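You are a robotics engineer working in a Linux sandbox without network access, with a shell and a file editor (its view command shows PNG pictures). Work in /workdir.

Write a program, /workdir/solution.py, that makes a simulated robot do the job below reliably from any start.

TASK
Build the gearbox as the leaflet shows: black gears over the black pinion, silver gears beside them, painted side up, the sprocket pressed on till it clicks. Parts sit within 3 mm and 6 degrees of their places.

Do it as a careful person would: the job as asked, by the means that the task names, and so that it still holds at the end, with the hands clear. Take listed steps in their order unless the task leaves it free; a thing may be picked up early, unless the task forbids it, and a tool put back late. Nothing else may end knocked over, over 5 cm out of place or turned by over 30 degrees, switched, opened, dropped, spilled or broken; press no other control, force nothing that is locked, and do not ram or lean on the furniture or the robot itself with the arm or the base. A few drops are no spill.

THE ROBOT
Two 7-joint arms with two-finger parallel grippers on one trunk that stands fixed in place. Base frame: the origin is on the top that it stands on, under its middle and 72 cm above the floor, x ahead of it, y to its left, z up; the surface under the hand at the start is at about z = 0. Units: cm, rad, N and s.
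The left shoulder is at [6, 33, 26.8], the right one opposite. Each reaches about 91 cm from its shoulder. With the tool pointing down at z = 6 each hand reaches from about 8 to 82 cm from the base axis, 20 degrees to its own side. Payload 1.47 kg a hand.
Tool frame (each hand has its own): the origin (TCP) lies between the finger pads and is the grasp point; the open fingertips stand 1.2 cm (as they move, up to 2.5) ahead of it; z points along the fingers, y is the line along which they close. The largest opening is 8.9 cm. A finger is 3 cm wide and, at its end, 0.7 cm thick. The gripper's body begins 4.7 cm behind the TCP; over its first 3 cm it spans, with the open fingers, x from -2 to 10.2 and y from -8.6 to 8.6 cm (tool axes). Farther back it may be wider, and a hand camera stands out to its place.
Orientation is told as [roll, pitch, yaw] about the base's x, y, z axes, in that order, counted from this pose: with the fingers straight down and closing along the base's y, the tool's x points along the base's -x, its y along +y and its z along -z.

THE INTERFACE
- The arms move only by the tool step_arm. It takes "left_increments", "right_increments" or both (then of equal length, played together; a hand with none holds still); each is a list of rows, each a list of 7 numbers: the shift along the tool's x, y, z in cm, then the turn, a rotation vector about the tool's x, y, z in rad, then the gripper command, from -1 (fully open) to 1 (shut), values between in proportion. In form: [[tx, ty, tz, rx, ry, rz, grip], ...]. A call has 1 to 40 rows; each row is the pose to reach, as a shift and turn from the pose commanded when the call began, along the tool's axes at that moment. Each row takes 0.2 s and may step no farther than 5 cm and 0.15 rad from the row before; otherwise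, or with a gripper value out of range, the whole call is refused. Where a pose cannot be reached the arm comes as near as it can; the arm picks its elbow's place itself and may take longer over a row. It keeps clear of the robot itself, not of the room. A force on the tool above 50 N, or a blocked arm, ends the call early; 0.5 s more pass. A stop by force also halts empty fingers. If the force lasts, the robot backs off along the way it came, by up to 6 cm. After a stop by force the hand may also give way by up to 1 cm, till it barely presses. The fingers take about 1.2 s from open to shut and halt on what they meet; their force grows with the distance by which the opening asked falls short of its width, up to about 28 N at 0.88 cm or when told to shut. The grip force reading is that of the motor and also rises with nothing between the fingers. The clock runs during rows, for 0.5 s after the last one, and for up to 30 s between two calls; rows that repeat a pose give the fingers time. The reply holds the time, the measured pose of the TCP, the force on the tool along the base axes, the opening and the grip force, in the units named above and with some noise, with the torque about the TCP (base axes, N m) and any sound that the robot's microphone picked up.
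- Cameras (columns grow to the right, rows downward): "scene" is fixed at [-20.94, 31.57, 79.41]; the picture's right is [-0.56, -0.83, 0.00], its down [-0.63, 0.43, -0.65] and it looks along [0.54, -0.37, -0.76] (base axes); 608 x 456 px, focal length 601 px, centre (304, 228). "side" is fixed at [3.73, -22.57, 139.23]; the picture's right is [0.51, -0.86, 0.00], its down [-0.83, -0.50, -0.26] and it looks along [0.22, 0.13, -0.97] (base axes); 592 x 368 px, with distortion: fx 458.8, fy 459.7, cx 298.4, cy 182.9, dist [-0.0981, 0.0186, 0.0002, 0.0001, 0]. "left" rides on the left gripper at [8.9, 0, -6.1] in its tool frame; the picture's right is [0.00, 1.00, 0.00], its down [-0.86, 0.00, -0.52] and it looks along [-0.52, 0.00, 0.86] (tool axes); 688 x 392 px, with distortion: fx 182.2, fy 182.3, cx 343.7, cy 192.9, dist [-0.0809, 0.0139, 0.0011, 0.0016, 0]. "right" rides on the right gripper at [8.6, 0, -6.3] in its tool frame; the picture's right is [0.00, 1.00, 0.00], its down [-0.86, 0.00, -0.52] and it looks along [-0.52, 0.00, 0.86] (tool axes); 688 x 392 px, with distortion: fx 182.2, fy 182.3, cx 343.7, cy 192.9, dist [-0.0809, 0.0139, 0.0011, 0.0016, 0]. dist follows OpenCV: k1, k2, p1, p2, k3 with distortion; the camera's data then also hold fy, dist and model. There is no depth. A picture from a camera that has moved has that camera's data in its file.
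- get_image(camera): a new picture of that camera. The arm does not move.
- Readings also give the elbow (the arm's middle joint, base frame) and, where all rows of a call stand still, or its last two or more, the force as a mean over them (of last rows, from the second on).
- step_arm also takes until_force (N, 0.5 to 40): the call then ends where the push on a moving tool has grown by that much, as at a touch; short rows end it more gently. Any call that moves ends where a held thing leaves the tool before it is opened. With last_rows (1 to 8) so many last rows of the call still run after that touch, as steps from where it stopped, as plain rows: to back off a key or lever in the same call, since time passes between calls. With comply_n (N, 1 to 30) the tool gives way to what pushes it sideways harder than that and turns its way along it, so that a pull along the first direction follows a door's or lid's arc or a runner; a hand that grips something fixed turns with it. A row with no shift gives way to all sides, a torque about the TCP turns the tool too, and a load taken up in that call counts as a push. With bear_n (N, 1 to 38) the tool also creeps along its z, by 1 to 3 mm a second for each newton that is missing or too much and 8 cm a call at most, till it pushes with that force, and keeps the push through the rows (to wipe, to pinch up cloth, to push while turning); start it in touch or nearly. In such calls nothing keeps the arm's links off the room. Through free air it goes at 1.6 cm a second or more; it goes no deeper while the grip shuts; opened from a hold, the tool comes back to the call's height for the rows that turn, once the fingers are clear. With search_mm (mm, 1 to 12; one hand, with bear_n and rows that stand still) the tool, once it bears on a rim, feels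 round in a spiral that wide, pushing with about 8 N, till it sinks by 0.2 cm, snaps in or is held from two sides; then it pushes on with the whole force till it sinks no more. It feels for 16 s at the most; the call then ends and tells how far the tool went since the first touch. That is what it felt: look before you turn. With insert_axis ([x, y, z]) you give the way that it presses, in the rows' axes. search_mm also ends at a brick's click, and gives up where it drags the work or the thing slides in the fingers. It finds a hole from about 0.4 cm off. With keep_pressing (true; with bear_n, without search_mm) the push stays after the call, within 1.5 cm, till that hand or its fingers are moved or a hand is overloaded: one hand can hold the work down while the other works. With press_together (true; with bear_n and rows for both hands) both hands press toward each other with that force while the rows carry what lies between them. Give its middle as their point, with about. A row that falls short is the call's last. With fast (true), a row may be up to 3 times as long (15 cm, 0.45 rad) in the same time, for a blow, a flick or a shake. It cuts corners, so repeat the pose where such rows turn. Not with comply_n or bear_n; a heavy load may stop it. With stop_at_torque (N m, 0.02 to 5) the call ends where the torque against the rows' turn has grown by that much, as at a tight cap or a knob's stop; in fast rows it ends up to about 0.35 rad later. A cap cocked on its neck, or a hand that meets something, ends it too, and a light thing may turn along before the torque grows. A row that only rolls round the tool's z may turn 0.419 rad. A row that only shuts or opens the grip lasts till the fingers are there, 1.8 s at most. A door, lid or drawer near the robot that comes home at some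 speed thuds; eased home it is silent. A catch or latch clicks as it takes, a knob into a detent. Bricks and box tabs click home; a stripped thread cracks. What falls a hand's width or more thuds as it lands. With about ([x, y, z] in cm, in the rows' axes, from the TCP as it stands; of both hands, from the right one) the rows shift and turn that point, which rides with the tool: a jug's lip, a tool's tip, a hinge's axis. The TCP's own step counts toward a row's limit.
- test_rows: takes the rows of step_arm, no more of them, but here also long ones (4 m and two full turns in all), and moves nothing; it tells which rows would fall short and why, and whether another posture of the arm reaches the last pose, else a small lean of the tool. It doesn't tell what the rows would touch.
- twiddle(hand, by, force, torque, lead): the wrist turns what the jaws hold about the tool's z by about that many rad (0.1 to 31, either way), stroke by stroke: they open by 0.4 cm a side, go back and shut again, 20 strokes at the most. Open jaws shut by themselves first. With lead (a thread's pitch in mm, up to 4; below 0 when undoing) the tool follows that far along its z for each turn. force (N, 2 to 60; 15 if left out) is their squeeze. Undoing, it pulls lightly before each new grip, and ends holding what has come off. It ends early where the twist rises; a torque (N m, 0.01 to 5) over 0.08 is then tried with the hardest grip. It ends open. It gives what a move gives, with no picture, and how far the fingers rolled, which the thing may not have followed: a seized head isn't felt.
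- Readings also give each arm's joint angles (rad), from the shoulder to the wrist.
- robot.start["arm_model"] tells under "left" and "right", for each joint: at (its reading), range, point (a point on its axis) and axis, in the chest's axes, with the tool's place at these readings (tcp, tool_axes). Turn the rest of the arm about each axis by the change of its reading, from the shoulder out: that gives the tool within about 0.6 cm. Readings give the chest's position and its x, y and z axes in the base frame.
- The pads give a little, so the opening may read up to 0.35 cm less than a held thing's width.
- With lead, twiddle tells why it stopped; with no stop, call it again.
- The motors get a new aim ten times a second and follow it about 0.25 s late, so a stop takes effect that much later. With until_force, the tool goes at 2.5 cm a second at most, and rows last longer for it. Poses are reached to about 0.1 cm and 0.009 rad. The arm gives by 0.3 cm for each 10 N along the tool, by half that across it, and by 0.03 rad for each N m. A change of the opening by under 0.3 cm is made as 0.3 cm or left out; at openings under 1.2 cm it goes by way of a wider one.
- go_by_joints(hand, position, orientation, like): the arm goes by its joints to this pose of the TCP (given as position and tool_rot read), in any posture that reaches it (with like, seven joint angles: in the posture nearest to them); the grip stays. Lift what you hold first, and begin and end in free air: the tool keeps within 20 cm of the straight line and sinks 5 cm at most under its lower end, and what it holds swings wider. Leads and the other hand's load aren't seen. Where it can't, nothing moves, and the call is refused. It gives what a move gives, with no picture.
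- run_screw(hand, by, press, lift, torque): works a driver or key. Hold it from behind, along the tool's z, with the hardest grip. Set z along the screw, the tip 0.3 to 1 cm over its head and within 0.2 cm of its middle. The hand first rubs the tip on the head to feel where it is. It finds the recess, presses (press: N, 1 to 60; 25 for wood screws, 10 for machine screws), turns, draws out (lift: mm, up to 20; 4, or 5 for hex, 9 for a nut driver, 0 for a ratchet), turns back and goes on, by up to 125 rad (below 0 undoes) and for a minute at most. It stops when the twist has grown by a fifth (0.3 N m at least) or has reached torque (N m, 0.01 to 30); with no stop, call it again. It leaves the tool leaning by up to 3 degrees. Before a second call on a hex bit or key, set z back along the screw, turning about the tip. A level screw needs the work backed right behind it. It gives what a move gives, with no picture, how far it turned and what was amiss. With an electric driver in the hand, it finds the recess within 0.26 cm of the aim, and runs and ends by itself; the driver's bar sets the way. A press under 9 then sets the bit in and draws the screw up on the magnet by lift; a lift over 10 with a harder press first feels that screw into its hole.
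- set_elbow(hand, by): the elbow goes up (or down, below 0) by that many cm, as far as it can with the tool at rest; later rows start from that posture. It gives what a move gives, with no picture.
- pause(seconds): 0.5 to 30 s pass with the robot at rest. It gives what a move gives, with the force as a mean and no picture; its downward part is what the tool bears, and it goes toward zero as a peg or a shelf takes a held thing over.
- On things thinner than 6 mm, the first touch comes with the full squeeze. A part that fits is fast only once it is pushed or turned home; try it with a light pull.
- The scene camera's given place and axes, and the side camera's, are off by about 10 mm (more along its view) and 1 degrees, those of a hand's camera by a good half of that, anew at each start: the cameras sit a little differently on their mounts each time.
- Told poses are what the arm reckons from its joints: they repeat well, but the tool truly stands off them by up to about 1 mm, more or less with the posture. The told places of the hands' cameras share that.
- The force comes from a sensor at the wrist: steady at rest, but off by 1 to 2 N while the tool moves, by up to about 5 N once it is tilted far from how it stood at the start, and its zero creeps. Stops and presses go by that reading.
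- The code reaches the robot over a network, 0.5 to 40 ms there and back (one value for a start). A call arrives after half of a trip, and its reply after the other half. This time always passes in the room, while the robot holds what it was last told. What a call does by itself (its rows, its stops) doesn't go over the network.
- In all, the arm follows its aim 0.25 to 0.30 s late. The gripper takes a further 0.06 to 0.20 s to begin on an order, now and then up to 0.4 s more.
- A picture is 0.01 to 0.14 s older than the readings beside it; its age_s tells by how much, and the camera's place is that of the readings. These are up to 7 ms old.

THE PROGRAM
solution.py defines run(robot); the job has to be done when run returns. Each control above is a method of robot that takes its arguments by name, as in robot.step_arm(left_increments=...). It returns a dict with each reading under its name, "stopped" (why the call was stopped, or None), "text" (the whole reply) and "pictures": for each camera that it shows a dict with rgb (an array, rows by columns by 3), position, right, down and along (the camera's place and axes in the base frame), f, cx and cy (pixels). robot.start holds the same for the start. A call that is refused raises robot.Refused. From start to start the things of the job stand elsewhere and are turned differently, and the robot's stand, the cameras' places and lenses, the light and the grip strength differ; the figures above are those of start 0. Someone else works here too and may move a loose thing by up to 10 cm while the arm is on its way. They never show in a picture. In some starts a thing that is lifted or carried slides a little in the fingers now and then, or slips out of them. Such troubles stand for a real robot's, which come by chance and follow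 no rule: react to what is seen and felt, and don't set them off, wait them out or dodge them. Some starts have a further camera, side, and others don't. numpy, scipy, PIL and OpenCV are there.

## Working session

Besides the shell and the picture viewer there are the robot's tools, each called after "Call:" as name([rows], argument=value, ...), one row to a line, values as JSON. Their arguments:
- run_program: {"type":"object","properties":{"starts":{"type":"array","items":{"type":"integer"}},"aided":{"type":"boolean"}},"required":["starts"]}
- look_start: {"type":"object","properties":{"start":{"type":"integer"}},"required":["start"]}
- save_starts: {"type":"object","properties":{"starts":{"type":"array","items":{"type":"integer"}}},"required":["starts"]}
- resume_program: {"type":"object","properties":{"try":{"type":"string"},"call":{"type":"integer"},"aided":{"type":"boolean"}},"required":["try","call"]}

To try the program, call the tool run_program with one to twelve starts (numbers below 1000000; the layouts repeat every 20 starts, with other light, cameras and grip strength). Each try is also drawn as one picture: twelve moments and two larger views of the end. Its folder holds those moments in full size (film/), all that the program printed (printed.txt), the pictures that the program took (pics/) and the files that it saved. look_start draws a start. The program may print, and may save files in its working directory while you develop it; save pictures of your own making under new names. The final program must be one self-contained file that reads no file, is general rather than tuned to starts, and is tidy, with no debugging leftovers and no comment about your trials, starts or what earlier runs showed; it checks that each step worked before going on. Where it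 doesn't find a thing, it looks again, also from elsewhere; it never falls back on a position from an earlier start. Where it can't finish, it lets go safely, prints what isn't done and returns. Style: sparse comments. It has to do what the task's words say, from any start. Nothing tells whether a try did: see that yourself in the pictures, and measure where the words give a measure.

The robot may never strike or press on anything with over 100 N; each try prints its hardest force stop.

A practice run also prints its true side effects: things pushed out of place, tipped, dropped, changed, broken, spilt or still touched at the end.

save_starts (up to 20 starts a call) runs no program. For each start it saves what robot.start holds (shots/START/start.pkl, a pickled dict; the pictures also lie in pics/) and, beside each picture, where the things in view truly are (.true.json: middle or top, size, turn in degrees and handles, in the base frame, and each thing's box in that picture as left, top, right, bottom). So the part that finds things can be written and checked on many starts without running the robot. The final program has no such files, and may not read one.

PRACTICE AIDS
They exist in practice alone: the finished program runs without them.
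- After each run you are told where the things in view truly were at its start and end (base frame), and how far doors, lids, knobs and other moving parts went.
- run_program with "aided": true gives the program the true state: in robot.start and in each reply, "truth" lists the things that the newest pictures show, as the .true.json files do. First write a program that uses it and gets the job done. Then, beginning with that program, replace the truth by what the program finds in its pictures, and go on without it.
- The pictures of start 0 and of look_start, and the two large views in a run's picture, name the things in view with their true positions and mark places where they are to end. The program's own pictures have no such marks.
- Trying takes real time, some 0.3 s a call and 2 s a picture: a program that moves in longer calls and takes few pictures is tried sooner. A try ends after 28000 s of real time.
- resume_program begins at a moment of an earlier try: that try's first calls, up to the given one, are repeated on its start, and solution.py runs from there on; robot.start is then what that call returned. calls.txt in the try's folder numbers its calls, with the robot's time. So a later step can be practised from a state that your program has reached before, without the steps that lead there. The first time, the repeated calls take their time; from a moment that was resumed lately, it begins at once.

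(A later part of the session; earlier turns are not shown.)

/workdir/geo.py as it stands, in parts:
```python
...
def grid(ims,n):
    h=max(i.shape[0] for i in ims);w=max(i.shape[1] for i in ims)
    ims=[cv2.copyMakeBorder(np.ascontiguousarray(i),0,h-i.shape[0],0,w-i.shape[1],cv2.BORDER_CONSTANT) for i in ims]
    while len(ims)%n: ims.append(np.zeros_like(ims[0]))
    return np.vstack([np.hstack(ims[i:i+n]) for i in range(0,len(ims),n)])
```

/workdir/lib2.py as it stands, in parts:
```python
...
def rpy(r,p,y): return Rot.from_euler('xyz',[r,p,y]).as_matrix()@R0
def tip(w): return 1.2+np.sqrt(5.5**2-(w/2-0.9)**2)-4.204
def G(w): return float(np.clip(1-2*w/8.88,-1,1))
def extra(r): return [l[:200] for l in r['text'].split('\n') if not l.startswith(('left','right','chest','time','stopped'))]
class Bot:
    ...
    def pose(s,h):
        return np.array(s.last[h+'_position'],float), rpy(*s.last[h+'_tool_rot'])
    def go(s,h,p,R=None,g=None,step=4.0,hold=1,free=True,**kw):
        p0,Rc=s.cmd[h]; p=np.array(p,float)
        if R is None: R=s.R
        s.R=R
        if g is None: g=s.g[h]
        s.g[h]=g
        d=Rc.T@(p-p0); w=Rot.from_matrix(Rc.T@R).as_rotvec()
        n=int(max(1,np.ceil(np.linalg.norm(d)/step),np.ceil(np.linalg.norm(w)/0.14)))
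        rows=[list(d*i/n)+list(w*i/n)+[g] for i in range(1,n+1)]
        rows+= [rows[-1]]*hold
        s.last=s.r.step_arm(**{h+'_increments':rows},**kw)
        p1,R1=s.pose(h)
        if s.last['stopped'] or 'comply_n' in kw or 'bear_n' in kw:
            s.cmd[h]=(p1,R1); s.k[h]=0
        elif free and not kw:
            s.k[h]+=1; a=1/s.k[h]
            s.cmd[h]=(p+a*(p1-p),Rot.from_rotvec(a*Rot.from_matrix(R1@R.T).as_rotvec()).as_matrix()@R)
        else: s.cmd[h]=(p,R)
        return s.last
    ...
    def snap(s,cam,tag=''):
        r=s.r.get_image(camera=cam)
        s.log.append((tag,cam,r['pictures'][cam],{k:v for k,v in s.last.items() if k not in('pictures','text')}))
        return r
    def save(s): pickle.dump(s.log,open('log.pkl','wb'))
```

```bash
cd /workdir && python3 - <<'EOF'
s=open('lib2.py').read()
s=s.replace("            s.k[h]+=1; a=1/s.k[h]\n","            s.k[h]+=1; a=1/s.k[h]\n            if np.linalg.norm(p1-p)>0.3: a=1; s.k[h]=1; print('SHORT',p,p1,s.last['text'][-300:])\n")
s=s.replace("'time','stopped'","'time','stopped','stops so'")
open('lib2.py','w').write(s)
EOF
cat lib2.py > solution.py; cat >> solution.py <<'EOF'
def run(robot):
    np.set_printoptions(suppress=True)
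    b=Bot(robot); b.g['right']=G(1.8); b.g['left']=G(3.7); h='right'
    R=rpy(0,0,-np.pi/2); b.R=R
    def T(name,cam=None):
        o=[(t['centre'],t['tilt'],t['foot_top_z']) for t in b.snap(cam or h,name)['truth'] if name in t['name']];print('   ',o);return o
    def rep(tag,r):
        print(tag,r[h+'_position'],r[h+'_contact_force'],r[h+'_tool_rot'],r[h+'_opening'],r['time_s'],(r['stopped'] or '')[:30],extra(r))
    def pick(xy,w,zt,yaw=None,name=None):
        z=zt+tip(w)
        b.go(h,[*xy,22],R if yaw is None else rpy(0,0,yaw),G(w+2))
        b.go(h,[*xy,z+4])
        if name:
            xy=T(name)[0][0][:2];b.go(h,[*xy,z+4])
        b.snap(h,'pre');rep('down',b.go(h,[*xy,z],step=1.0))
        r=b.go(h,[*xy,z],g=1,hold=4,free=False); rep('grip',r)
        b.go(h,[*xy,z+2.5],step=0.5,free=False)
        b.go(h,[*xy,20]); b.snap(h,'held');return z
    def up(z=22):
        b.go(h,b.cmd[h][0]+[0,0,2],step=0.5,free=False);b.go(h,[*b.cmd[h][0][:2],z])
    def push(xy,fs,ff=-0.016):
        xy=np.array(xy);u=xy-[6,-33];u/=np.linalg.norm(u)
        c=b.cmd[h][0].copy();F=np.zeros(3);p=b.pose(h)[0]
        for f in fs:
            c[2]-=(f-F[2])/21
            c[:2]+=-(p[:2]-xy)*0.4+0.02*F[:2]+ff*u*(f-F[2])
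            r=b.go(h,c.copy(),step=0.15,hold=2,free=False);F=np.array(r[h+'_contact_force']);p=b.pose(h)[0]
            rep(f'  {f} c={np.round(c-[*xy,0],2)}',r)
        b.go(h,[*xy,p[2]+0.3],step=0.4,free=False)
    def press(xy,ztop,w,fs,tag):
        b.go(h,[*xy,ztop+tip(w)+2.5],R,g=G(w),hold=4);b.go(h,[*xy,ztop+tip(w)+0.5])
        r=b.go(h,[*xy,ztop+tip(w)-1.5],step=0.1,until_force=2);rep('touch '+tag,r);print('   tip z',r[h+'_position'][2]-tip(w))
        push(xy,fs)
        up(19)
    X=28.5
    A=(X,-2.8);B=(X,-7.0);C=(X,-12);P1=(X,1.2);P2=(X,-15.2)
    up(24);b.go(h,[45,-45,28])
    h='left';b.R=rpy(0,0,np.pi/2)
    z=pick((20.3,-25.6),3.2,0.6,0)
    b.go(h,[36,-24,20]);rep('put',b.go(h,[36,-24,z+1.5+1.5]));rep('put',b.go(h,[36,-24,z+1.5-1],step=0.2,until_force=2))
    b.go(h,b.cmd[h][0],g=G(5),hold=3,free=False);up(15);o=T('bearing');up(24);b.go(h,[30,28,24])
    h='right';b.R=R
    xy=[t[0] for t in o if t[0][2]<5][0][:2]
    z=pick(xy,3.2,1.8);b.go(h,[*B,24]);b.go(h,[*B,z+12.5]);b.snap(h,'bearing hover')
    r=b.go(h,[*B,z+9],step=0.1,until_force=3);rep('bearing',r);T('bearing')
    b.go(h,b.cmd[h][0],g=G(5),hold=3,free=False);up();T('bearing')
    press(B,12.6,2.0,[6,12,18,24,30,36],'bearing');T('bearing');T('shaft');up()
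    z=pick((29.1,-42.24),5.4,1.6,0,'sprocket');b.go(h,[*B,24],R);b.go(h,[*B,z+12.5]);b.snap(h,'sprocket hover')
    r=b.go(h,[*B,z+10],step=0.1,until_force=3);rep('sprocket',r);print('foot',r[h+'_position'][2]-z+1.5);T('sprocket')
    push(B,[6,12,18,24,30,36,42]);T('sprocket')
    b.go(h,b.cmd[h][0],g=G(7.5),hold=3,free=False);up();T('sprocket');T('plate')
    b.save()
EOF
```

```text
(no output)
```

Call:
resume_program(try="013_start0", call=290, aided=true)

```text
start 0: the program crashed; ended at 566 s after 57 calls; force stops 0; side effects: none; picture: runs/015_start0/film.png
truly, at the start (base frame, cm): pinion shaft middle [44.0, 0.0, 6.6], turned -90.0 degrees; plain shaft middle [44.0, -6.0, 7.3], turned -90.0 degrees; red ringed silver gear middle [16.5, 20.1, 0.7], turned -167.0 degrees; yellow ringed silver gear middle [33.5, 10.5, 2.2], turned -90.0 degrees; yellow ringed black gear middle [27.6, 13.0, 2.2], turned 110.0 degrees; blue ringed silver gear middle [36.4, 18.4, 2.2], turned 47.0 degrees; blue ringed black gear middle [33.6, -34.7, 2.2], turned -85.0 degrees; green ringed silver gear middle [36.5, -24.2, 2.2], turned 25.0 degrees; green ringed black gear middle [45.4, 16.5, 2.2], turned -76.0 degrees; bronze spacer middle [50.2, 23.3, 1.9], turned -117.0 degrees; dowel pin middle [24.0, -22.8, 3.0], turned -90.0 degrees; ball bearing middle [49.1, -28.0, 2.0], turned 12.0 degrees; bronze spacer middle [18.6, 11.6, 0.4], turned 45.0 degrees; dowel pin middle [24.0, -27.0, 3.0], turned -90.0 degrees; ball bearing middle [20.3, -25.6, 1.4], turned 82.0 degrees; shift drum middle [44.0, -12.5, 6.8], turned -90.0 degrees
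truly, at the end (base frame, cm): pinion shaft middle [28.5, -2.8, 7.2], turned -90.0 degrees; plain shaft middle [28.5, -7.0, 7.9], turned -90.0 degrees; red ringed silver gear middle [28.5, -6.9, 5.2], turned 101.0 degrees; yellow ringed silver gear middle [28.5, -7.0, 6.6], turned -138.0 degrees; yellow ringed black gear middle [28.5, -2.8, 6.6], turned -176.0 degrees; blue ringed silver gear middle [28.5, -7.0, 8.0], turned 47.0 degrees; blue ringed black gear middle [28.5, -2.8, 8.0], turned -84.0 degrees; green ringed silver gear middle [28.5, -7.0, 9.4], turned -66.0 degrees; green ringed black gear middle [28.5, -2.8, 9.4], turned -77.0 degrees; dowel pin middle [28.5, 1.2, 11.1], turned 175.0 degrees; ball bearing middle [28.5, -2.8, 11.7], turned 13.0 degrees; bronze spacer middle [28.5, -7.0, 10.5], turned 135.0 degrees; dowel pin middle [28.5, -15.2, 11.0], turned 180.0 degrees; ball bearing middle [20.3, -25.6, 1.4], turned 82.0 degrees; shift drum middle [28.5, -12.0, 7.4], turned -90.0 degrees; bearing plate middle [28.5, -7.1, 11.4], turned -90.0 degrees
tool's z of: [3.316, -1.571]
chest position: [0.01, 0.01, 26.79]
chest axes: [[1.0, 0.0, 0.0], [0.0, 1.0, 0.0], [0.0, 0.0, 1.0]]
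down [20.43, -25.55, 6.53] [0.4, -0.5, 0.5] [0.0, 0.0, -1.567] 5.16 522.4  []
grip [20.46, -25.56, 6.29] [0.8, -0.5, 0.6] [0.0, -0.002, -1.569] 0.0 523.8  []
SHORT [ 20.3 -25.6  20. ] [ 20.57 -25.4   22.08] 0.0
right_finger_force: 14.6
right_joint angles: [1.607, -1.604, -0.592, 2.798, -0.623, 1.89, -0.162]
right_elbow: [9.99, -62.3, 30.18]
right joints allow a turn about the tool's z of: [4.189, -1.571]
chest position: [0.01, 0.01, 26.79]
chest axes: [[1.0, 0.0, 0.0], [0.0, 1.0, 0.0], [0.0, 0.0, 1.0]]
bearing [28.5, -7.04, 15.7] [0.6, -0.7, 0.8] [0.0, -0.002, -1.573] 0.0 533.5 stopped in row 13 (right hand) []
    [([28.5, -2.8, 11.7], 0, [11.2, 12.1]), ([20.3, -25.6, 1.4], 46, [-0.3, 3.1]), ([28.5, -7.1, 11.4], 0, [10.9, 11.8])]
    [([28.5, -2.8, 11.7], 0, [11.2, 12.1]), ([20.3, -25.6, 1.4], 46, [-0.3, 3.1]), ([28.5, -7.1, 11.4], 0, [10.9, 11.8])]
touch bearing [28.55, -6.9, 14.3] [0.6, 0.0, 0.5] [0.0, -0.002, -1.573] 2.04 544.1 stopped in row 15 (right hand) []
   tip z 11.804909166052992
  6 c=[-0.03 -0.01 14.01] [28.49, -7.0, 14.29] [0.2, 0.3, 6.9] [0.0, 0.012, -1.574] 2.04 545.7  []
  12 c=[-0.08 -0.07 13.77] [28.49, -7.01, 14.29] [0.4, 0.7, 10.6] [0.0, 0.014, -1.574] 2.04 547.1  []
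  18 c=[-0.14 -0.14 13.42] [28.48, -7.01, 14.29] [0.0, -0.3, 19.2] [0.002, 0.014, -1.574] 2.08 548.7  []
  24 c=[-0.19 -0.2  13.19] [28.49, -7.0, 14.28] [-0.6, -2.0, 24.0] [0.0, 0.012, -1.574] 2.08 550.1  []
  30 c=[-0.26 -0.31 12.9 ] [28.45, -7.0, 14.26] [0.1, 1.7, 27.2] [0.002, 0.011, -1.572] 1.8 552.5  []
  36 c=[-0.33 -0.38 12.49] [28.42, -6.96, 14.24] [-0.7, -2.4, 37.0] [0.007, 0.007, -1.575] 2.12 554.7  []
    [([28.5, -2.8, 11.7], 0, [11.2, 12.1]), ([20.3, -25.6, 1.4], 46, [-0.3, 3.0]), ([28.5, -7.1, 11.4], 0, [10.9, 11.8])]
    [([28.5, -2.8, 7.2], 0, [2.5, 11.9]), ([28.5, -7.0, 7.9], 0, [2.5, 13.3])]
    []
Traceback (most recent call last):
  File "solution.py", line 90, in run
    z=pick((29.1,-42.24),5.4,1.6,0,'sprocket');b.go(h,[*B,24],R);b.go(h,[*B,z+12.5]);b.snap(h,'sprocket hover')
  File "solution.py", line 56, in pick
    xy=T(name)[0][0][:2];b.go(h,[*xy,z+4])
       ~~~~~~~^^^
IndexError: list index out of range
```

```bash
cd /workdir && cut -c1-250 runs/015_start0/printed.txt | head -32; grep -n "" runs/015_start0/calls.txt | sed -n 288,312p
```

```text
SHORT [ 20.3        -25.6          7.05127268] [ 20.28 -25.67  20.13] g: 1.76
right_finger_force: 0.1
right_joint angles: [0.515, -0.321, -0.716, 2.129, -0.22, 1.262, -1.681]
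right_elbow: [2.89, -38.71, 55.89]
left joints allow a turn about the tool's z of: [1.222, 0.0]
chest position: [0.01, 0.01, 26.79]
chest axes: [[1.0, 0.0, 0.0], [0.0, 1.0, 0.0], [0.0, 0.0, 1.0]]
SHORT [ 20.3        -25.6          3.05127268] [ 20.27 -25.65  20.09] g: 1.76
right_finger_force: 0.1
right_joint angles: [0.515, -0.321, -0.716, 2.129, -0.22, 1.262, -1.681]
right_elbow: [2.89, -38.71, 55.89]
left joints allow a turn about the tool's z of: [1.222, 0.0]
chest position: [0.01, 0.01, 26.79]
chest axes: [[1.0, 0.0, 0.0], [0.0, 1.0, 0.0], [0.0, 0.0, 1.0]]
down [20.27, -25.65, 20.09] [0.0, 0.2, 0.5] [0.002, -0.002, -0.002] 5.24 494.1  []
grip [20.28, -25.65, 20.09] [0.1, 0.2, 0.6] [0.002, -0.002, -0.002] 0.0 495.5  []
SHORT [ 20.3 -25.6  20. ] [ 20.31 -25.56  37.  ] 1.76
right_finger_force: 0.1
right_joint angles: [0.515, -0.321, -0.716, 2.129, -0.22, 1.262, -1.681]
right_elbow: [2.89, -38.71, 55.89]
left joints allow a turn about the tool's z of: [1.222, -5.061]
chest position: [0.01, 0.01, 26.79]
chest axes: [[1.0, 0.0, 0.0], [0.0, 1.0, 0.0], [0.0, 0.0, 1.0]]
put [35.94, -24.08, 6.05] [0.0, 0.1, 0.5] [-0.002, 0.002, 0.002] 0.0 502.4  []
put [35.96, -23.99, 3.93] [0.0, 0.5, 1.4] [-0.002, 0.0, 0.002] 0.0 505.7 stopped in row 13 (left hand): []
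    [([28.5, -2.8, 11.7], 0, [11.2, 12.1]), ([20.3, -25.6, 1.4], 46, [-0.3, 3.1]), ([28.5, -7.1, 11.4], 0, [10.9, 11.8])]
SHORT [ 20.3        -25.6          4.25127268] [ 20.43 -25.55   6.53] ut of reach, approached as far as the arm can: row 3 (row 3: joint 2, 4 at its end (1 is at the shoulder); short by 0.7 cm and 0.0 rad)
right joints allow a turn about the tool's z of: [3.316, -1.571]
chest position: [0.01, 0.01, 26.79]
chest axes: [[1.0, 0.0, 0.0], [0.0, 1.0, 0.0], [0.0, 0.0, 1.0]]
down [20.43, -25.55, 6.53] [0.4, -0.5, 0.5] [0.0, 0.0, -1.567] 5.16 522.4  []
grip [20.46, -25.56, 6.29] [0.8, -0.5, 0.6] [0.0, -0.002, -1.569] 0.0 523.8  []
288:288 479.6 s step_arm
289:289 481.8 s step_arm
290:290 483.0 s step_arm
291:291 484.6 s step_arm
292:292 485.6 s step_arm
293:293 488.8 s step_arm
294:294 492.5 s step_arm
295:295 493.3 s step_arm
296:296 493.3 s get_image
297:297 494.1 s step_arm
298:298 495.5 s step_arm
299:299 497.2 s step_arm
300:300 498.8 s step_arm
301:301 498.9 s get_image
302:302 500.9 s step_arm
303:303 502.4 s step_arm
304:304 505.7 s step_arm
305:305 507.1 s step_arm
306:306 508.6 s step_arm
307:307 510.2 s step_arm
308:308 510.2 s get_image
309:309 511.8 s step_arm
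310:310 513.0 s step_arm
311:311 516.6 s step_arm
312:312 519.1 s step_arm
```

```bash
cd /workdir && python3 - <<'EOF'
s=open('solution.py').read()
s=s.replace("""    z=pick((20.3,-25.6),3.2,0.6,0)
""","""    def test(h,poses):
        p0,Rc=b.cmd[h]
        rows=[list(Rc.T@(np.array(p)-p0))+list(Rot.from_matrix(Rc.T@Q).as_rotvec())+[0] for p,Q in poses]
        print(robot.test_rows(**{h+'_increments':rows})['text'])
    b.go(h,[20.3,-25.6,22],rpy(0,0,0),G(5))
    test(h,[([20.3,-25.6,7],rpy(0,0,0))])
    test(h,[([20.3,-25.6,22],rpy(0,0,1.5)),([20.3,-25.6,22],rpy(0,0,3.14)),([20.3,-25.6,3],rpy(0,0,3.14))])
    print(b.go(h,[20.3,-25.6,15],free=False)['text'])
    print(b.go(h,[20.3,-25.6,24],free=False)['text'][:300])
    b.go(h,[20.3,-25.6,24],rpy(0,0,1.57))
    z=pick((20.3,-25.6),3.2,0.6,3.14)
""").replace("z=pick((29.1,-42.24),5.4,1.6,0,'sprocket')","b.go(h,[29,-42,20],rpy(0,0,0),-1);b.go(h,[29,-42,12]);z=pick((29.1,-42.24),5.4,1.6,0,'sprocket')").replace("b.go(h,[36,-24,20]);rep","b.go(h,[36,-24,20],rpy(0,0,1.6));rep").replace("xy=T(name)[0][0][:2];","xy=(T(name)+T(name,'scene')+[[xy]])[0][0][:2];")
open('solution.py','w').write(s)
EOF
```

```text
(no output)
```

Call:
resume_program(try="013_start0", call=290, aided=true)

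```text
start 0: the program ran to its end; ended at 613 s after 92 calls; force stops 0; side effects: none; picture: runs/016_start0/film.png
truly, at the start (base frame, cm): pinion shaft middle [44.0, 0.0, 6.6], turned -90.0 degrees; plain shaft middle [44.0, -6.0, 7.3], turned -90.0 degrees; red ringed silver gear middle [16.5, 20.1, 0.7], turned -167.0 degrees; yellow ringed silver gear middle [33.5, 10.5, 2.2], turned -90.0 degrees; yellow ringed black gear middle [27.6, 13.0, 2.2], turned 110.0 degrees; blue ringed silver gear middle [36.4, 18.4, 2.2], turned 47.0 degrees; blue ringed black gear middle [33.6, -34.7, 2.2], turned -85.0 degrees; green ringed silver gear middle [36.5, -24.2, 2.2], turned 25.0 degrees; green ringed black gear middle [45.4, 16.5, 2.2], turned -76.0 degrees; bronze spacer middle [50.2, 23.3, 1.9], turned -117.0 degrees; dowel pin middle [24.0, -22.8, 3.0], turned -90.0 degrees; ball bearing middle [49.1, -28.0, 2.0], turned 12.0 degrees; bronze spacer middle [18.6, 11.6, 0.4], turned 45.0 degrees; dowel pin middle [24.0, -27.0, 3.0], turned -90.0 degrees; ball bearing middle [20.3, -25.6, 1.4], turned 82.0 degrees; shift drum middle [44.0, -12.5, 6.8], turned -90.0 degrees
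truly, at the end (base frame, cm): pinion shaft middle [28.5, -2.8, 7.2], turned -90.0 degrees; plain shaft middle [28.5, -7.0, 7.9], turned -90.0 degrees; red ringed silver gear middle [28.5, -6.9, 5.2], turned 101.0 degrees; yellow ringed silver gear middle [28.5, -7.0, 6.6], turned -138.0 degrees; yellow ringed black gear middle [28.5, -2.8, 6.6], turned -176.0 degrees; blue ringed silver gear middle [28.5, -7.0, 8.0], turned 47.0 degrees; blue ringed black gear middle [28.5, -2.8, 8.0], turned -84.0 degrees; green ringed silver gear middle [28.5, -7.0, 9.4], turned -65.0 degrees; green ringed black gear middle [28.5, -2.8, 9.4], turned -77.0 degrees; dowel pin middle [28.5, 1.2, 11.1], turned 175.0 degrees; ball bearing middle [28.5, -2.8, 11.7], turned 13.0 degrees; dowel pin middle [28.5, -15.2, 11.0], turned 180.0 degrees; ball bearing middle [28.5, -7.0, 12.0], turned -10.0 degrees; shift drum middle [28.5, -12.0, 7.4], turned -90.0 degrees; bearing plate middle [28.5, -7.1, 11.4], turned -90.0 degrees; drive sprocket middle [28.5, -8.3, 13.3], turned -172.0 degrees
 -2.8, 11.7], 0, [11.2, 12.1]), ([28.6, -7.0, 12.4], 0, [12.0, 12.9]), ([28.5, -7.1, 11.4], 0, [10.9, 11.8])]
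    [([28.5, -2.8, 11.7], 0, [11.2, 12.1]), ([28.6, -7.0, 12.4], 0, [12.0, 12.9]), ([28.5, -7.1, 11.4], 0, [10.9, 11.8])]
touch bearing [28.57, -6.97, 15.37] [0.5, -0.6, 1.0] [0.0, 0.0, -1.571] 1.96 554.5 stopped in row 5 (right hand): []
   tip z 12.87490916605299
  6 c=[-0.02 -0.05 15.08] [28.54, -6.97, 15.37] [1.7, -1.4, 5.9] [0.003, 0.004, -1.571] 1.96 556.1  []
  12 c=[-0.07 -0.17 14.79] [28.57, -6.98, 15.36] [-0.8, -1.3, 11.7] [0.003, 0.005, -1.571] 1.96 557.7  []
  18 c=[-0.18 -0.28 14.49] [28.53, -7.0, 15.35] [1.0, -1.7, 16.2] [0.007, 0.009, -1.571] 2.0 559.3  []
  24 c=[-0.25 -0.41 14.12] [28.56, -7.01, 15.35] [-1.2, -1.0, 21.4] [0.007, 0.014, -1.571] 1.96 560.8  []
  30 c=[-0.39 -0.53 13.71] [28.48, -7.0, 15.16] [0.3, -0.5, 25.1] [0.014, 0.018, -1.571] 2.0 562.4  []
  36 c=[-0.49 -0.67 13.19] [28.49, -7.03, 14.94] [0.6, 0.3, 30.1] [0.019, 0.023, -1.571] 2.04 564.2  []
    [([28.5, -2.8, 11.7], 0, [11.2, 12.1]), ([28.5, -7.0, 12.0], 1, [11.5, 12.5]), ([28.5, -7.0, 11.4], 0, [10.9, 11.8])]
    [([28.5, -2.8, 7.2], 0, [2.5, 11.9]), ([28.5, -7.0, 7.9], 0, [2.5, 13.3])]
    [([31.8, -37.7, 2.1], 0, [1.5, 2.6])]
    [([31.8, -37.7, 2.1], 0, [1.5, 2.6])]
down [31.8, -37.72, 3.83] [0.8, -0.7, 1.3] [-0.002, 0.002, -0.002] 7.4 582.2  []
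grip [32.08, -37.59, 4.58] [-0.5, 2.4, 20.8] [0.0, -0.005, 0.003] 2.56 585.4  []
sprocket [28.53, -6.94, 16.39] [0.7, -0.6, 1.5] [0.0, 0.002, -1.572] 2.56 594.7 stopped in row 4 (right hand): []
foot 14.096885415925486
    [([28.5, -7.9, 13.9], 0, [13.3, 14.4])]
  6 c=[-0.04 -0.04 16.1 ] [28.47, -7.01, 16.39] [1.1, 0.2, 4.3] [0.002, 0.005, -1.573] 2.56 596.3  []
  12 c=[-0.09 -0.12 15.74] [28.48, -7.01, 16.39] [-0.4, -1.1, 11.7] [0.004, 0.007, -1.571] 2.56 597.9  []
  18 c=[-0.16 -0.22 15.44] [28.48, -7.01, 16.39] [-1.0, -1.6, 17.0] [0.005, 0.009, -1.571] 2.56 599.5  []
  24 c=[-0.24 -0.33 15.1 ] [28.48, -7.03, 16.39] [-1.5, -1.2, 23.7] [0.009, 0.014, -1.571] 2.56 601.1  []
  30 c=[-0.33 -0.42 14.8 ] [28.48, -7.03, 16.39] [-2.4, -1.8, 28.8] [0.01, 0.016, -1.571] 2.56 602.7  []
  36 c=[-0.45 -0.53 14.46] [28.47, -7.02, 16.39] [-1.7, -3.6, 34.0] [0.012, 0.017, -1.572] 2.56 604.3  []
  42 c=[-0.55 -0.69 14.08] [28.47, -7.03, 16.39] [-1.6, -3.2, 40.5] [0.014, 0.018, -1.571] 2.56 605.9  []
    [([28.5, -8.0, 14.1], 0, [13.6, 14.7])]
    [([28.5, -8.3, 13.3], 38, [10.8, 15.8])]
    [([28.5, -7.1, 11.4], 0, [10.9, 11.8])]
```

```bash
cd /workdir && cut -c1-330 runs/016_start0/printed.txt | head -42; python3 -c "
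from geo import *
L=pickle.load(open('runs/016_start0/log.pkl','rb'))
print([(i,t) for i,(t,c,p,r) in enumerate(L)])
ims=[cv2.resize(p['rgb'][100:300,214:474,::-1],None,fx=2,fy=2,interpolation=cv2.INTER_CUBIC) for t,c,p,r in L if t in('pre','held')]
cv2.imwrite('tmp/a.png',grid([ims[i] for i in (0,2,4,1,3,5)],3))"
```

```text
left hand would fall short: row 1 (row 1: the arm would meet the other arm; short by 12.9 cm and 0.0 rad; another posture of the arm reaches the last pose)
left hand would fall short: row 1, 2, 3 (row 1: the arm would meet the other arm; short by 0.1 cm and 1.222 rad; another posture of the arm reaches the last pose)
time_s: 493.1
left_position: [20.31, -25.61, 20.05]
left_tool_rot: [-0.003, -0.003, 0.002]
left_contact_force: [0.2, 0.3, 0.4]
left_wrist_torque: [-0.05, 0.03, 0.0]
left_opening: 5.04
left_finger_force: 0.1
left_joint angles: [1.435, 0.476, -0.133, 1.487, 0.063, 1.18, -1.847]
left_elbow: [9.08, 15.18, 50.5]
left hand out of reach, approached as far as the arm can: row 1 (row 1: the arm would meet the other arm; short by 1.5 cm and 0.0 rad)
right_position: [45.1, -44.97, 28.11]
right_tool_rot: [0.002, 0.0, -1.567]
right_contact_force: [0.3, -0.5, 0.1]
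right_wrist_torque: [0.07, 0.06, 0.01]
right_opening: 1.76
right_finger_force: 0.1
right_joint angles: [0.517, -0.321, -0.716, 2.129, -0.218, 1.264, -1.681]
right_elbow: [2.9, -38.71, 55.91]
left joints allow a turn about the tool's z of: [1.222, 0.0]
chest position: [0.01, 0.01, 26.79]
chest axes: [[1.0, 0.0, 0.0], [0.0, 1.0, 0.0], [0.0, 0.0, 1.0]]
time_s: 494.5
left_position: [20.29, -25.59, 29.09]
left_tool_rot: [-0.003, -0.003, 0.002]
left_contact_force: [0.3, 0.0, 1.0]
left_wrist_torque: [-0.02, 0.05, 0.0]
left_opening: 5.04
left_finger_force: 0.1
left_joint angles: [1.41, 0.457, -0.11, 1.253, 0.047, 1.429, -1.836]
left_elbow: [9.41, 15.69
SHORT [ 20.3 -25.6  24. ] [ 20.27 -25.58  28.99] 1.76
right_finger_force: 0.2
right_joint angles: [0.517, -0.321, -0.716, 2.129, -0.218, 1.264, -1.681]
right_elbow: [2.9, -38.71, 55.91]
left joints allow a turn about the tool's z of: [2.793, -3.665]
chest position: [0.01, 0.01, 26.79]
chest axes: [[1.0, 0.0, 0.0], [0.0, 1.0, 0.0], [0.0, 0.0, 1.0]]
SHORT [ 20.3        -25.6          3.05127268] [ 20.34 -25.83   3.72] ger_force: 0.0
right_joint angles: [0.517, -0.321, -0.716, 2.129, -0.218, 1.264, -1.681]
right_elbow: [2.9, -38.71, 55.91]
[(0, 'pre'), (1, 'held'), (2, 'bearing'), (3, 'pre'), (4, 'held'), (5, 'bearing hover'), (6, 'bearing'), (7, 'bearing'), (8, 'bearing'), (9, 'shaft'), (10, 'sprocket'), (11, 'sprocket'), (12, 'pre'), (13, 'held'), (14, 'sprocket hover'), (15, 'sprocket'), (16, 'sprocket'), (17, 'sprocket'), (18, 'plate')]
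```

View /workdir/tmp/a.png

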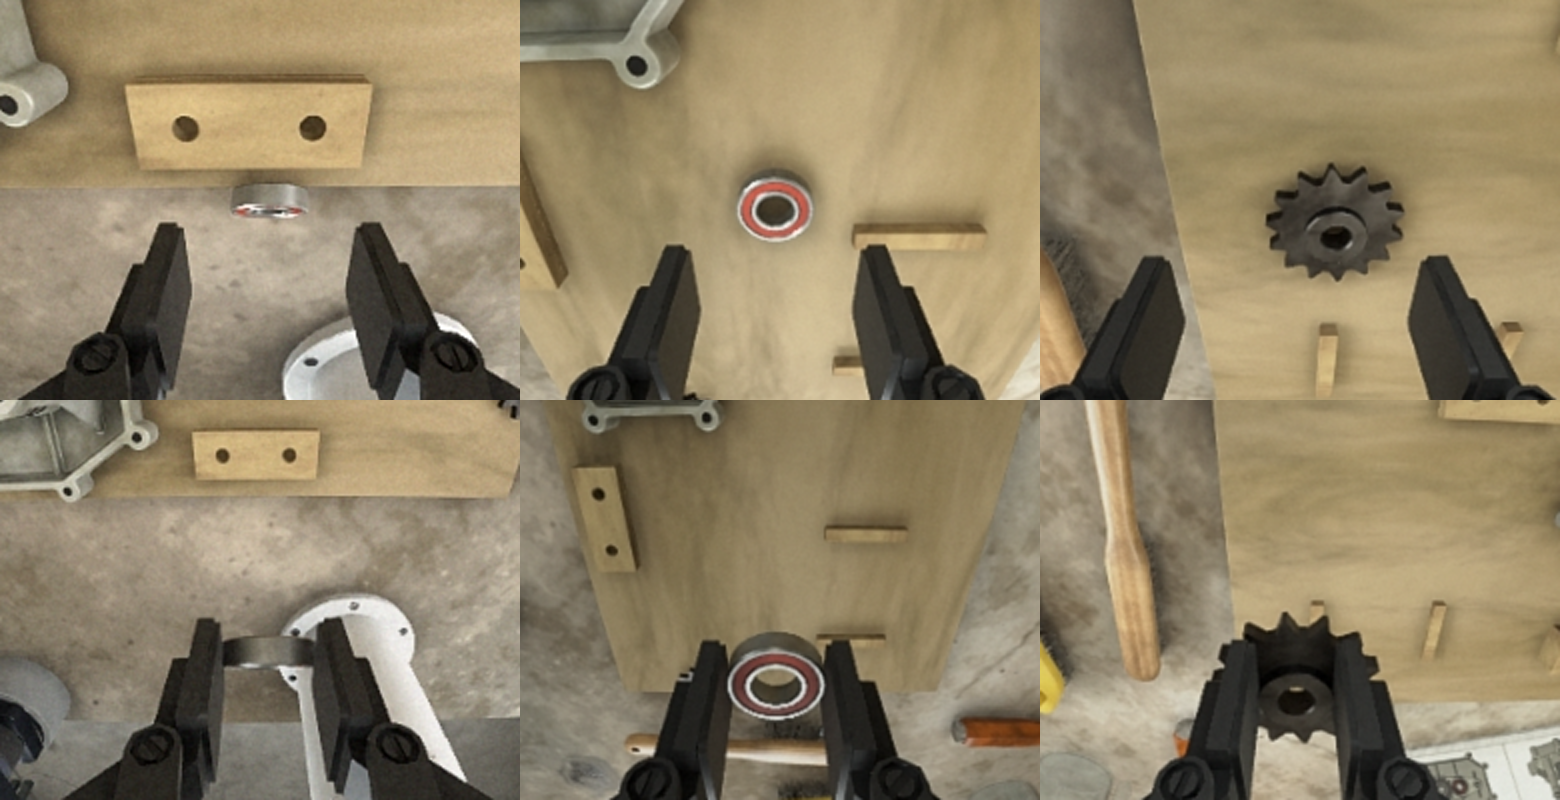

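```bash
cd /workdir && cut -c1-330 runs/016_start0/printed.txt | sed -n 43,58p; python3 -c "
import pickle,pprint,numpy as np
s=pickle.load(open('shots/0/start.pkl','rb'));pprint.pprint(s['arm_model'],width=200,compact=True);print([k for k in s])"
```

```text
left joints allow a turn about the tool's z of: [2.094, -2.094]
chest position: [0.01, 0.01, 26.79]
chest axes: [[1.0, 0.0, 0.0001], [0.0, 1.0, -0.0001], [-0.0001, 0.0001, 1.0]]
down [20.34, -25.83, 3.72] [-1.2, 2.4, 11.7] [0.0, 0.005, -3.14] 5.28 504.7  []
grip [20.4, -25.92, 3.96] [-3.0, 7.3, 24.9] [0.0, 0.005, 3.14] 3.12 506.3  []
SHORT [ 20.3 -25.6  20. ] [ 20.4  -25.4   19.41] 1.76
right_finger_force: 0.1
right_joint angles: [0.517, -0.321, -0.716, 2.129, -0.218, 1.264, -1.681]
right_elbow: [2.9, -38.71, 55.91]
left joints allow a turn about the tool's z of: [2.094, -2.094]
chest position: [0.01, 0.01, 26.79]
chest axes: [[1.0, 0.0, 0.0], [0.0, 1.0, 0.0], [0.0, 0.0, 1.0]]
put [35.95, -23.99, 5.99] [0.0, 0.0, 0.8] [0.002, 0.0, 1.602] 3.12 514.3  []
put [35.98, -24.05, 5.47] [0.1, 0.0, 1.2] [0.002, 0.0, 1.602] 3.12 516.0 stopped in row 6 (left hand):  []
    [([28.5, -2.8, 11.7], 0, [11.2, 12.1]), ([36.0, -24.3, 2.0], 0, [1.5, 2.4]), ([28.5, -7.1, 11.4], 0, [10.9, 11.8])]
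down [36.08, -24.3, 4.26] [0.5, -0.4, 0.3] [0.001, -0.002, -1.569] 5.16 531.9  []
{'left': {'at': [1.0664, -0.51033, -0.40125, 2.0731, -0.19234, 1.54462, -2.42566],
          'axis': [[0.0, 0.0, -1.0], [0.8755, 0.4832, 0.0], [0.236, -0.4276, -0.8726], [0.6412, 0.7433, -0.1908], [-0.7536, 0.6568, 0.026], [0.6571, 0.7538, 0.0002], [-0.0003, -0.0001, 1.0]],
          'point': [[6.0, 33.0, 0.0], [6.0, 33.0, 0.0], [-0.91, 45.53, 25.57], [2.92, 42.83, 27.93], [29.85, 21.32, 34.64], [29.85, 21.32, 34.64], [35.58, 16.32, 24.95]],
          'range': [[-3.05433, 3.05433], [-2.02458, 2.05949], [-3.05433, 3.05433], [-0.05236, 3.15905], [-3.05433, 3.05433], [-1.65806, 3.10669], [-3.05433, 3.05433]],
          'slides': [False, False, False, False, False, False, False],
          'tcp': [35.59, 16.32, 9.97],
          'tool_axes': [[-1.0, 0.001, -0.0003], [0.001, 1.0, 0.0001], [0.0003, 0.0001, -1.0]]},
 'right': {'at': [1.08856, -0.39532, -0.4112, 2.10801, -0.15481, 1.4029, -2.40245],
           'axis': [[0.0, 0.0, 1.0], [-0.8859, 0.4638, 0.0], [-0.1787, -0.3412, 0.9228], [-0.6411, 0.7519, 0.1539], [0.7327, 0.6593, -0.169], [-0.6686, 0.7436, 0.002], [-0.0027, 0.0003, -1.0]],
           'point': [[6.0, -33.0, 0.0], [6.0, -33.0, 0.0], [0.77, -43.0, 27.04], [4.68, -40.04, 28.9], [31.55, -17.49, 30.65], [31.55, -17.49, 30.65], [37.17, -12.41, 20.94]],
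           'range': [[-3.05433, 3.05433], [-2.02458, 2.05949], [-3.05433, 3.05433], [-0.05236, 3.15905], [-3.05433, 3.05433], [-1.65806, 3.10669], [-3.05433, 3.05433]],
           'slides': [False, False, False, False, False, False, False],
           'tcp': [37.13, -12.4, 5.96],
           'tool_axes': [[-1.0, 0.0067, 0.0027], [0.0067, 1.0, 0.0003], [-0.0027, 0.0003, -1.0]]}}
['stopped', 'text', 'time_s', 'left_position', 'left_tool_rot', 'left_contact_force', 'left_wrist_torque', 'left_opening', 'left_finger_force', 'left_joint angles', 'left_elbow', 'right_position', 'right_tool_rot', 'right_contact_force', 'right_wrist_torque', 'right_opening', 'right_finger_force', 'right_joint angles', 'right_elbow', 'chest position', 'chest axes', 'pictures', 'arm_model']
```

```bash
cd /workdir && awk '$2>562 && $2<582' runs/016_start0/calls.txt; python3 - <<'EOF'
s=open('solution.py').read()
i=s.index("    up(24);b.go(h,[45,-45,28])")
s=s[:i]+"""    b.g['left']=G(5);b.g['right']=G(2)
    press(B,12.6,2.0,[10,20,28,33,37,40,43,45],'bearing');T('bearing');up()
    b.go(h,[29,-42,20],rpy(0,0,0),G(4));b.go(h,[29,-42,12]);xy=(T('sprocket')+T('sprocket','scene'))[0][0][:2]
    b.go(h,[*xy,8]);b.go(h,[*xy,5.5]);rep('down',b.go(h,[*xy,3.5],step=0.1,until_force=2))
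    z=b.pose(h)[0][2]+0.15+tip(2.6)-tip(4);print('plate top',b.pose(h)[0][2]-tip(4))
    b.go(h,[*xy,z]);rep('grip',b.go(h,[*xy,z],g=1,hold=4,free=False));b.go(h,[*xy,z+2.5],step=0.5,free=False);b.go(h,[*xy,22]);b.snap(h,'held')
    b.go(h,[*B,22],R);b.go(h,[*B,z+12.5]);b.snap(h,'sprocket hover');T('sprocket')
    r=b.go(h,[*B,z+10],step=0.1,until_force=3);rep('sprocket',r);T('sprocket')
    push(B,[6,12,18,24,30,34,38,42,45]);T('sprocket')
    b.go(h,b.cmd[h][0],g=G(5),hold=3,free=False);up();T('sprocket');T('plate');T('bearing')
    b.save()
"""
open('solution.py','w').write(s)
EOF
```

```text
342 562.4 s step_arm
343 564.2 s step_arm
344 566.2 s step_arm
345 568.0 s step_arm
346 569.0 s step_arm
347 569.0 s get_image
348 569.0 s get_image
349 570.6 s step_arm
350 571.6 s step_arm
351 574.8 s step_arm
352 576.2 s step_arm
353 577.6 s step_arm
354 579.2 s step_arm
355 579.2 s get_image
356 579.2 s get_image
357 580.4 s step_arm
358 580.4 s get_image
```

Call:
resume_program(try="016_start0", call=346, aided=true)

```text
start 0: the program ran to its end; ended at 642 s after 52 calls; force stops 1, the hardest at 55 N; side effects: none; picture: runs/017_start0/film.png
truly, at the start (base frame, cm): pinion shaft middle [44.0, 0.0, 6.6], turned -90.0 degrees; plain shaft middle [44.0, -6.0, 7.3], turned -90.0 degrees; red ringed silver gear middle [16.5, 20.1, 0.7], turned -167.0 degrees; yellow ringed silver gear middle [33.5, 10.5, 2.2], turned -90.0 degrees; yellow ringed black gear middle [27.6, 13.0, 2.2], turned 110.0 degrees; blue ringed silver gear middle [36.4, 18.4, 2.2], turned 47.0 degrees; blue ringed black gear middle [33.6, -34.7, 2.2], turned -85.0 degrees; green ringed silver gear middle [36.5, -24.2, 2.2], turned 25.0 degrees; green ringed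 black gear middle [45.4, 16.5, 2.2], turned -76.0 degrees; bronze spacer middle [50.2, 23.3, 1.9], turned -117.0 degrees; dowel pin middle [24.0, -22.8, 3.0], turned -90.0 degrees; ball bearing middle [49.1, -28.0, 2.0], turned 12.0 degrees; bronze spacer middle [18.6, 11.6, 0.4], turned 45.0 degrees; dowel pin middle [24.0, -27.0, 3.0], turned -90.0 degrees; ball bearing middle [20.3, -25.6, 1.4], turned 82.0 degrees; shift drum middle [44.0, -12.5, 6.8], turned -90.0 degrees
truly, at the end (base frame, cm): pinion shaft middle [28.5, -2.8, 7.2], turned -90.0 degrees; plain shaft middle [28.5, -7.0, 7.9], turned -90.0 degrees; red ringed silver gear middle [28.6, -7.0, 5.2], turned 101.0 degrees; yellow ringed silver gear middle [28.5, -7.0, 6.6], turned -137.0 degrees; yellow ringed black gear middle [28.5, -2.8, 6.6], turned -176.0 degrees; blue ringed silver gear middle [28.5, -7.0, 8.0], turned 47.0 degrees; blue ringed black gear middle [28.5, -2.8, 8.0], turned -84.0 degrees; green ringed silver gear middle [28.5, -7.0, 9.4], turned -65.0 degrees; green ringed black gear middle [28.5, -2.8, 9.4], turned -77.0 degrees; dowel pin middle [28.5, 1.2, 11.1], turned 175.0 degrees; ball bearing middle [28.6, -2.8, 11.7], turned 13.0 degrees; dowel pin middle [28.5, -15.2, 11.0], turned 180.0 degrees; ball bearing middle [28.6, -7.0, 11.7], turned -10.0 degrees; shift drum middle [28.5, -12.0, 7.4], turned -90.0 degrees; bearing plate middle [28.5, -7.0, 11.4], turned -90.0 degrees; drive sprocket middle [32.8, -36.1, 2.1], turned -72.0 degrees
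  []
  28 c=[-0.35 -0.46 13.48] [28.51, -7.0, 14.93] [-0.4, -2.3, 24.7] [0.012, 0.015, -1.571] 2.0 579.1  []
  33 c=[-0.45 -0.6  13.08] [28.49, -7.02, 14.72] [0.1, -0.5, 27.4] [0.018, 0.019, -1.571] 2.0 580.7  []
  37 c=[-0.55 -0.72 12.63] [28.5, -7.03, 14.61] [-2.0, -0.2, 34.4] [0.015, 0.023, -1.569] 2.04 582.5  []
  40 c=[-0.64 -0.78 12.36] [28.36, -7.02, 14.56] [-3.6, 0.7, 37.3] [0.016, 0.019, -1.569] 2.04 584.5  []
  43 c=[-0.72 -0.83 12.09] [28.32, -7.06, 14.61] [0.0, -1.6, 3.0] [0.01, 0.017, -1.569] 2.04 585.6 stopped in row 2 (right hand): []
  45 c=[-1.09 -1.34 10.09] [28.33, -7.01, 14.61] [1.5, -0.6, 1.4] [0.019, 0.023, -1.567] 2.24 590.1 stopped in row 21 (right hand) []
    [([28.6, -2.8, 11.7], 0, [11.2, 12.1]), ([28.6, -7.1, 11.7], 0, [11.2, 12.1]), ([28.5, -7.0, 11.4], 0, [10.9, 11.8])]
    [([29.2, -42.3, 2.1], 0, [1.5, 2.6])]
    [([29.2, -42.3, 2.1], 0, [1.5, 2.6])]
down [29.21, -42.34, 3.9] [0.8, -1.0, 1.1] [0.0, -0.002, -0.001] 3.96 607.5 stopped in row 19 (right hand) []
plate top 1.5151225658770078
grip [29.27, -42.24, 4.21] [0.5, -0.6, 0.5] [-0.003, 0.009, -0.002] 0.0 610.1  []
    [([32.8, -36.1, 2.1], 0, [1.5, 2.6])]
sprocket [28.52, -6.98, 15.73] [0.7, -0.7, 1.2] [-0.001, -0.002, -1.571] 0.0 620.8 stopped in row 12 (right hand) []
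    [([32.8, -36.1, 2.1], 0, [1.5, 2.6])]
  6 c=[-0.05 -0.06 15.44] [28.51, -6.99, 15.72] [-0.2, -1.0, 6.5] [0.002, 0.004, -1.571] 0.0 622.4  []
  12 c=[-0.12 -0.15 15.18] [28.51, -7.0, 15.72] [-0.6, -0.7, 10.0] [0.003, 0.005, -1.571] 0.0 623.8  []
  18 c=[-0.22 -0.26 14.8 ] [28.51, -7.0, 15.71] [-0.9, -0.1, 16.7] [0.007, 0.009, -1.571] 0.0 625.4  []
  24 c=[-0.31 -0.35 14.45] [28.5, -7.0, 15.71] [-0.7, -3.2, 23.9] [0.011, 0.01, -1.571] 0.0 627.0  []
  30 c=[-0.39 -0.49 14.16] [28.49, -6.99, 15.71] [-0.6, -2.7, 27.4] [0.012, 0.012, -1.571] 0.0 628.6  []
  34 c=[-0.47 -0.63 13.85] [28.49, -7.0, 15.71] [-2.3, 0.1, 31.1] [0.014, 0.019, -1.571] 0.0 630.2  []
  38 c=[-0.58 -0.71 13.52] [28.48, -7.0, 15.7] [-2.2, -3.0, 39.0] [0.02, 0.019, -1.571] 0.0 631.8  []
  42 c=[-0.65 -0.81 13.38] [28.47, -6.99, 15.68] [-0.3, 0.1, 38.8] [0.023, 0.025, -1.569] 0.0 633.2  []
  45 c=[-0.71 -0.88 13.08] [28.46, -6.99, 15.68] [-1.5, -0.6, 44.4] [0.025, 0.028, -1.569] 0.0 634.8  []
    [([32.8, -36.1, 2.1], 0, [1.5, 2.6])]
    [([32.8, -36.1, 2.1], 0, [1.5, 2.6])]
    [([28.5, -7.0, 11.4], 0, [10.9, 11.8])]
    [([28.6, -2.8, 11.7], 0, [11.2, 12.1]), ([28.6, -7.0, 11.7], 0, [11.2, 12.1]), ([28.5, -7.0, 11.4], 0, [10.9, 11.8])]
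```

```bash
cd /workdir && tail -1 runs/017_start0/calls.txt; python3 - <<'EOF'
s=open('solution.py').read()
i=s.index("    press(B,12.6,2.0,[10,20");j=s.index("    b.go(h,[*xy,8])")
s=s[:i]+"    xy=[32.8,-36.1];b.go(h,[*xy,20],rpy(0,0,0),G(4))\n"+s[j:]
s=s.replace("            rep(f'  {f} c=","            if r['stopped']: break\n            rep(f'  {f} c=").replace("[6,12,18,24,30,34,38,42,45]","[6,12,18,24,30,34,38,41]")
open('solution.py','w').write(s)
EOF
```

```text
398 642.2 s get_image
```

Call:
resume_program(try="017_start0", call=395, aided=true)

```text
start 0: the program ran to its end; ended at 686 s after 31 calls; force stops 1, the hardest at 55 N; side effects: none; picture: runs/018_start0/film.png
truly, at the start (base frame, cm): pinion shaft middle [44.0, 0.0, 6.6], turned -90.0 degrees; plain shaft middle [44.0, -6.0, 7.3], turned -90.0 degrees; red ringed silver gear middle [16.5, 20.1, 0.7], turned -167.0 degrees; yellow ringed silver gear middle [33.5, 10.5, 2.2], turned -90.0 degrees; yellow ringed black gear middle [27.6, 13.0, 2.2], turned 110.0 degrees; blue ringed silver gear middle [36.4, 18.4, 2.2], turned 47.0 degrees; blue ringed black gear middle [33.6, -34.7, 2.2], turned -85.0 degrees; green ringed silver gear middle [36.5, -24.2, 2.2], turned 25.0 degrees; green ringed black gear middle [45.4, 16.5, 2.2], turned -76.0 degrees; bronze spacer middle [50.2, 23.3, 1.9], turned -117.0 degrees; dowel pin middle [24.0, -22.8, 3.0], turned -90.0 degrees; ball bearing middle [49.1, -28.0, 2.0], turned 12.0 degrees; bronze spacer middle [18.6, 11.6, 0.4], turned 45.0 degrees; dowel pin middle [24.0, -27.0, 3.0], turned -90.0 degrees; ball bearing middle [20.3, -25.6, 1.4], turned 82.0 degrees; shift drum middle [44.0, -12.5, 6.8], turned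 -90.0 degrees
truly, at the end (base frame, cm): pinion shaft middle [28.5, -2.8, 7.2], turned -90.0 degrees; plain shaft middle [28.5, -7.0, 7.9], turned -90.0 degrees; red ringed silver gear middle [28.5, -7.0, 5.2], turned 101.0 degrees; yellow ringed silver gear middle [28.5, -7.0, 6.6], turned -137.0 degrees; yellow ringed black gear middle [28.5, -2.8, 6.6], turned -176.0 degrees; blue ringed silver gear middle [28.5, -7.0, 8.0], turned 47.0 degrees; blue ringed black gear middle [28.5, -2.8, 8.0], turned -84.0 degrees; green ringed silver gear middle [28.5, -7.0, 9.4], turned -65.0 degrees; green ringed black gear middle [28.5, -2.8, 9.4], turned -77.0 degrees; dowel pin middle [28.5, 1.2, 11.1], turned 175.0 degrees; ball bearing middle [28.5, -2.8, 11.7], turned 13.0 degrees; dowel pin middle [28.5, -15.2, 11.0], turned 180.0 degrees; shift drum middle [28.5, -12.0, 7.4], turned -90.0 degrees; bearing plate middle [28.5, -7.1, 11.4], turned -90.0 degrees; drive sprocket middle [28.5, -7.0, 12.7], turned -163.0 degrees; gearbox case middle [28.6, -7.0, 6.2], turned -90.0 degrees
down [32.83, -36.11, 4.52] [0.5, -0.6, 0.7] [0.002, 0.0, 0.0] 4.0 650.7 stopped in row 12 (right hand) []
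plate top 2.1351225658770074
grip [32.79, -36.04, 4.8] [0.6, -0.5, 0.3] [-0.004, 0.003, 0.0] 2.6 653.3  []
    [([28.5, -7.1, 14.5], 0, [13.9, 15.1])]
sprocket [28.53, -6.95, 15.58] [0.5, -0.4, 0.6] [0.0, -0.002, -1.571] 2.6 665.5 stopped in row 19 (right hand) []
    [([28.6, -7.0, 12.8], 0, [12.2, 13.4])]
  6 c=[-0.04 -0.04 15.29] [28.52, -6.97, 15.57] [0.5, -0.2, 4.1] [0.0, 0.0, -1.571] 2.6 667.1  []
  12 c=[-0.13 -0.15 14.92] [28.55, -6.96, 15.56] [-0.3, -0.8, 11.4] [0.003, 0.003, -1.571] 2.6 668.7  []
  18 c=[-0.22 -0.27 14.6 ] [28.54, -6.97, 15.54] [-0.5, 0.0, 15.9] [0.007, 0.007, -1.571] 2.6 670.3  []
  24 c=[-0.33 -0.38 14.22] [28.52, -6.99, 15.34] [1.0, 0.0, 20.5] [0.012, 0.009, -1.571] 2.56 671.9  []
  30 c=[-0.42 -0.49 13.77] [28.51, -7.0, 15.29] [0.5, -0.6, 25.6] [0.012, 0.012, -1.571] 2.56 673.6  []
  34 c=[-0.5  -0.61 13.37] [28.51, -6.98, 15.24] [-2.8, -0.9, 34.0] [0.01, 0.012, -1.569] 2.56 675.2  ['heard: snap']
  38 c=[-0.6  -0.68 13.18] [28.49, -6.98, 15.24] [-0.3, -1.1, 35.2] [0.012, 0.014, -1.569] 2.56 676.6  []
  41 c=[-0.67 -0.78 12.9 ] [28.49, -6.99, 15.24] [-0.9, -1.2, 40.6] [0.014, 0.014, -1.569] 2.56 678.2  []
    [([28.5, -7.1, 12.7], 1, [12.1, 13.3])]
    [([28.5, -7.0, 12.7], 0, [12.1, 13.2])]
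    [([28.5, -7.1, 11.4], 0, [10.9, 11.8])]
    [([28.5, -2.8, 11.7], 0, [11.2, 12.1]), ([28.5, -7.0, 11.7], 0, [11.2, 12.1]), ([28.5, -7.1, 11.4], 0, [10.9, 11.8])]
```

```bash
cd /workdir && df -h . | tail -1 && cat > solution.py <<'EOF'
import numpy as np, cv2, pickle
from scipy.spatial.transform import Rotation as Rot
R0=np.diag([-1.,1,-1])
def rpy(r,p,y): return Rot.from_euler('xyz',[r,p,y]).as_matrix()@R0
def run(robot):
    last=robot.start; log=[]
    st={h:np.r_[last[h+'_position'],last[h+'_tool_rot'][2]] for h in ('left','right')}
    R={h:rpy(*last[h+'_tool_rot']) for h in st}
    def go(t):
        n=int(max(max(np.linalg.norm(t[h][:3]-st[h][:3])/4.5,abs(t[h][3]-st[h][3])/0.14) for h in t))+1
        kw={}
        for h in t:
            rows=[]
            for i in list(range(1,n+1))+[n,n]:
                q=st[h]+(t[h]-st[h])*i/n
                rows.append(list(R[h].T@(q[:3]-st[h][:3]))+list(Rot.from_matrix(R[h].T@rpy(0,0,q[3])).as_rotvec())+[-1])
            kw[h+'_increments']=rows; st[h]=t[h]; R[h]=rpy(0,0,t[h][3])
        r=robot.step_arm(**kw)
        if r['stopped'] or 'reach' in r['text']: print(r['text'])
        return r
    P=[(40,8,-90),(26,-4,-90),(42,-16,-90),(27,-28,-90),(42,-40,-90)]
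    Q=[(27,-42,-180),(36,-26,-180),(22,-12,-180),(36,4,-180)]
    truth={}
    for a,b in list(zip(P,P[::-1]))+list(zip(Q,Q[::-1])):
        r=go({'right':np.array([a[0],a[1],18,np.radians(a[2])]),'left':np.array([b[0],-b[1],18,-np.radians(b[2])])})
        for h in ('right','left'):
            g=robot.get_image(camera=h)
            log.append(('survey',h,g['pictures'][h],{k:v for k,v in r.items() if k not in('pictures','text','truth')},g.get('truth')))
    print(r['right_joint angles'],r['left_joint angles'])
    pickle.dump((robot.start,log),open('log.pkl','wb'))
EOF
```

```text
/dev/vda        252G  1.9G   80G   3% /
```

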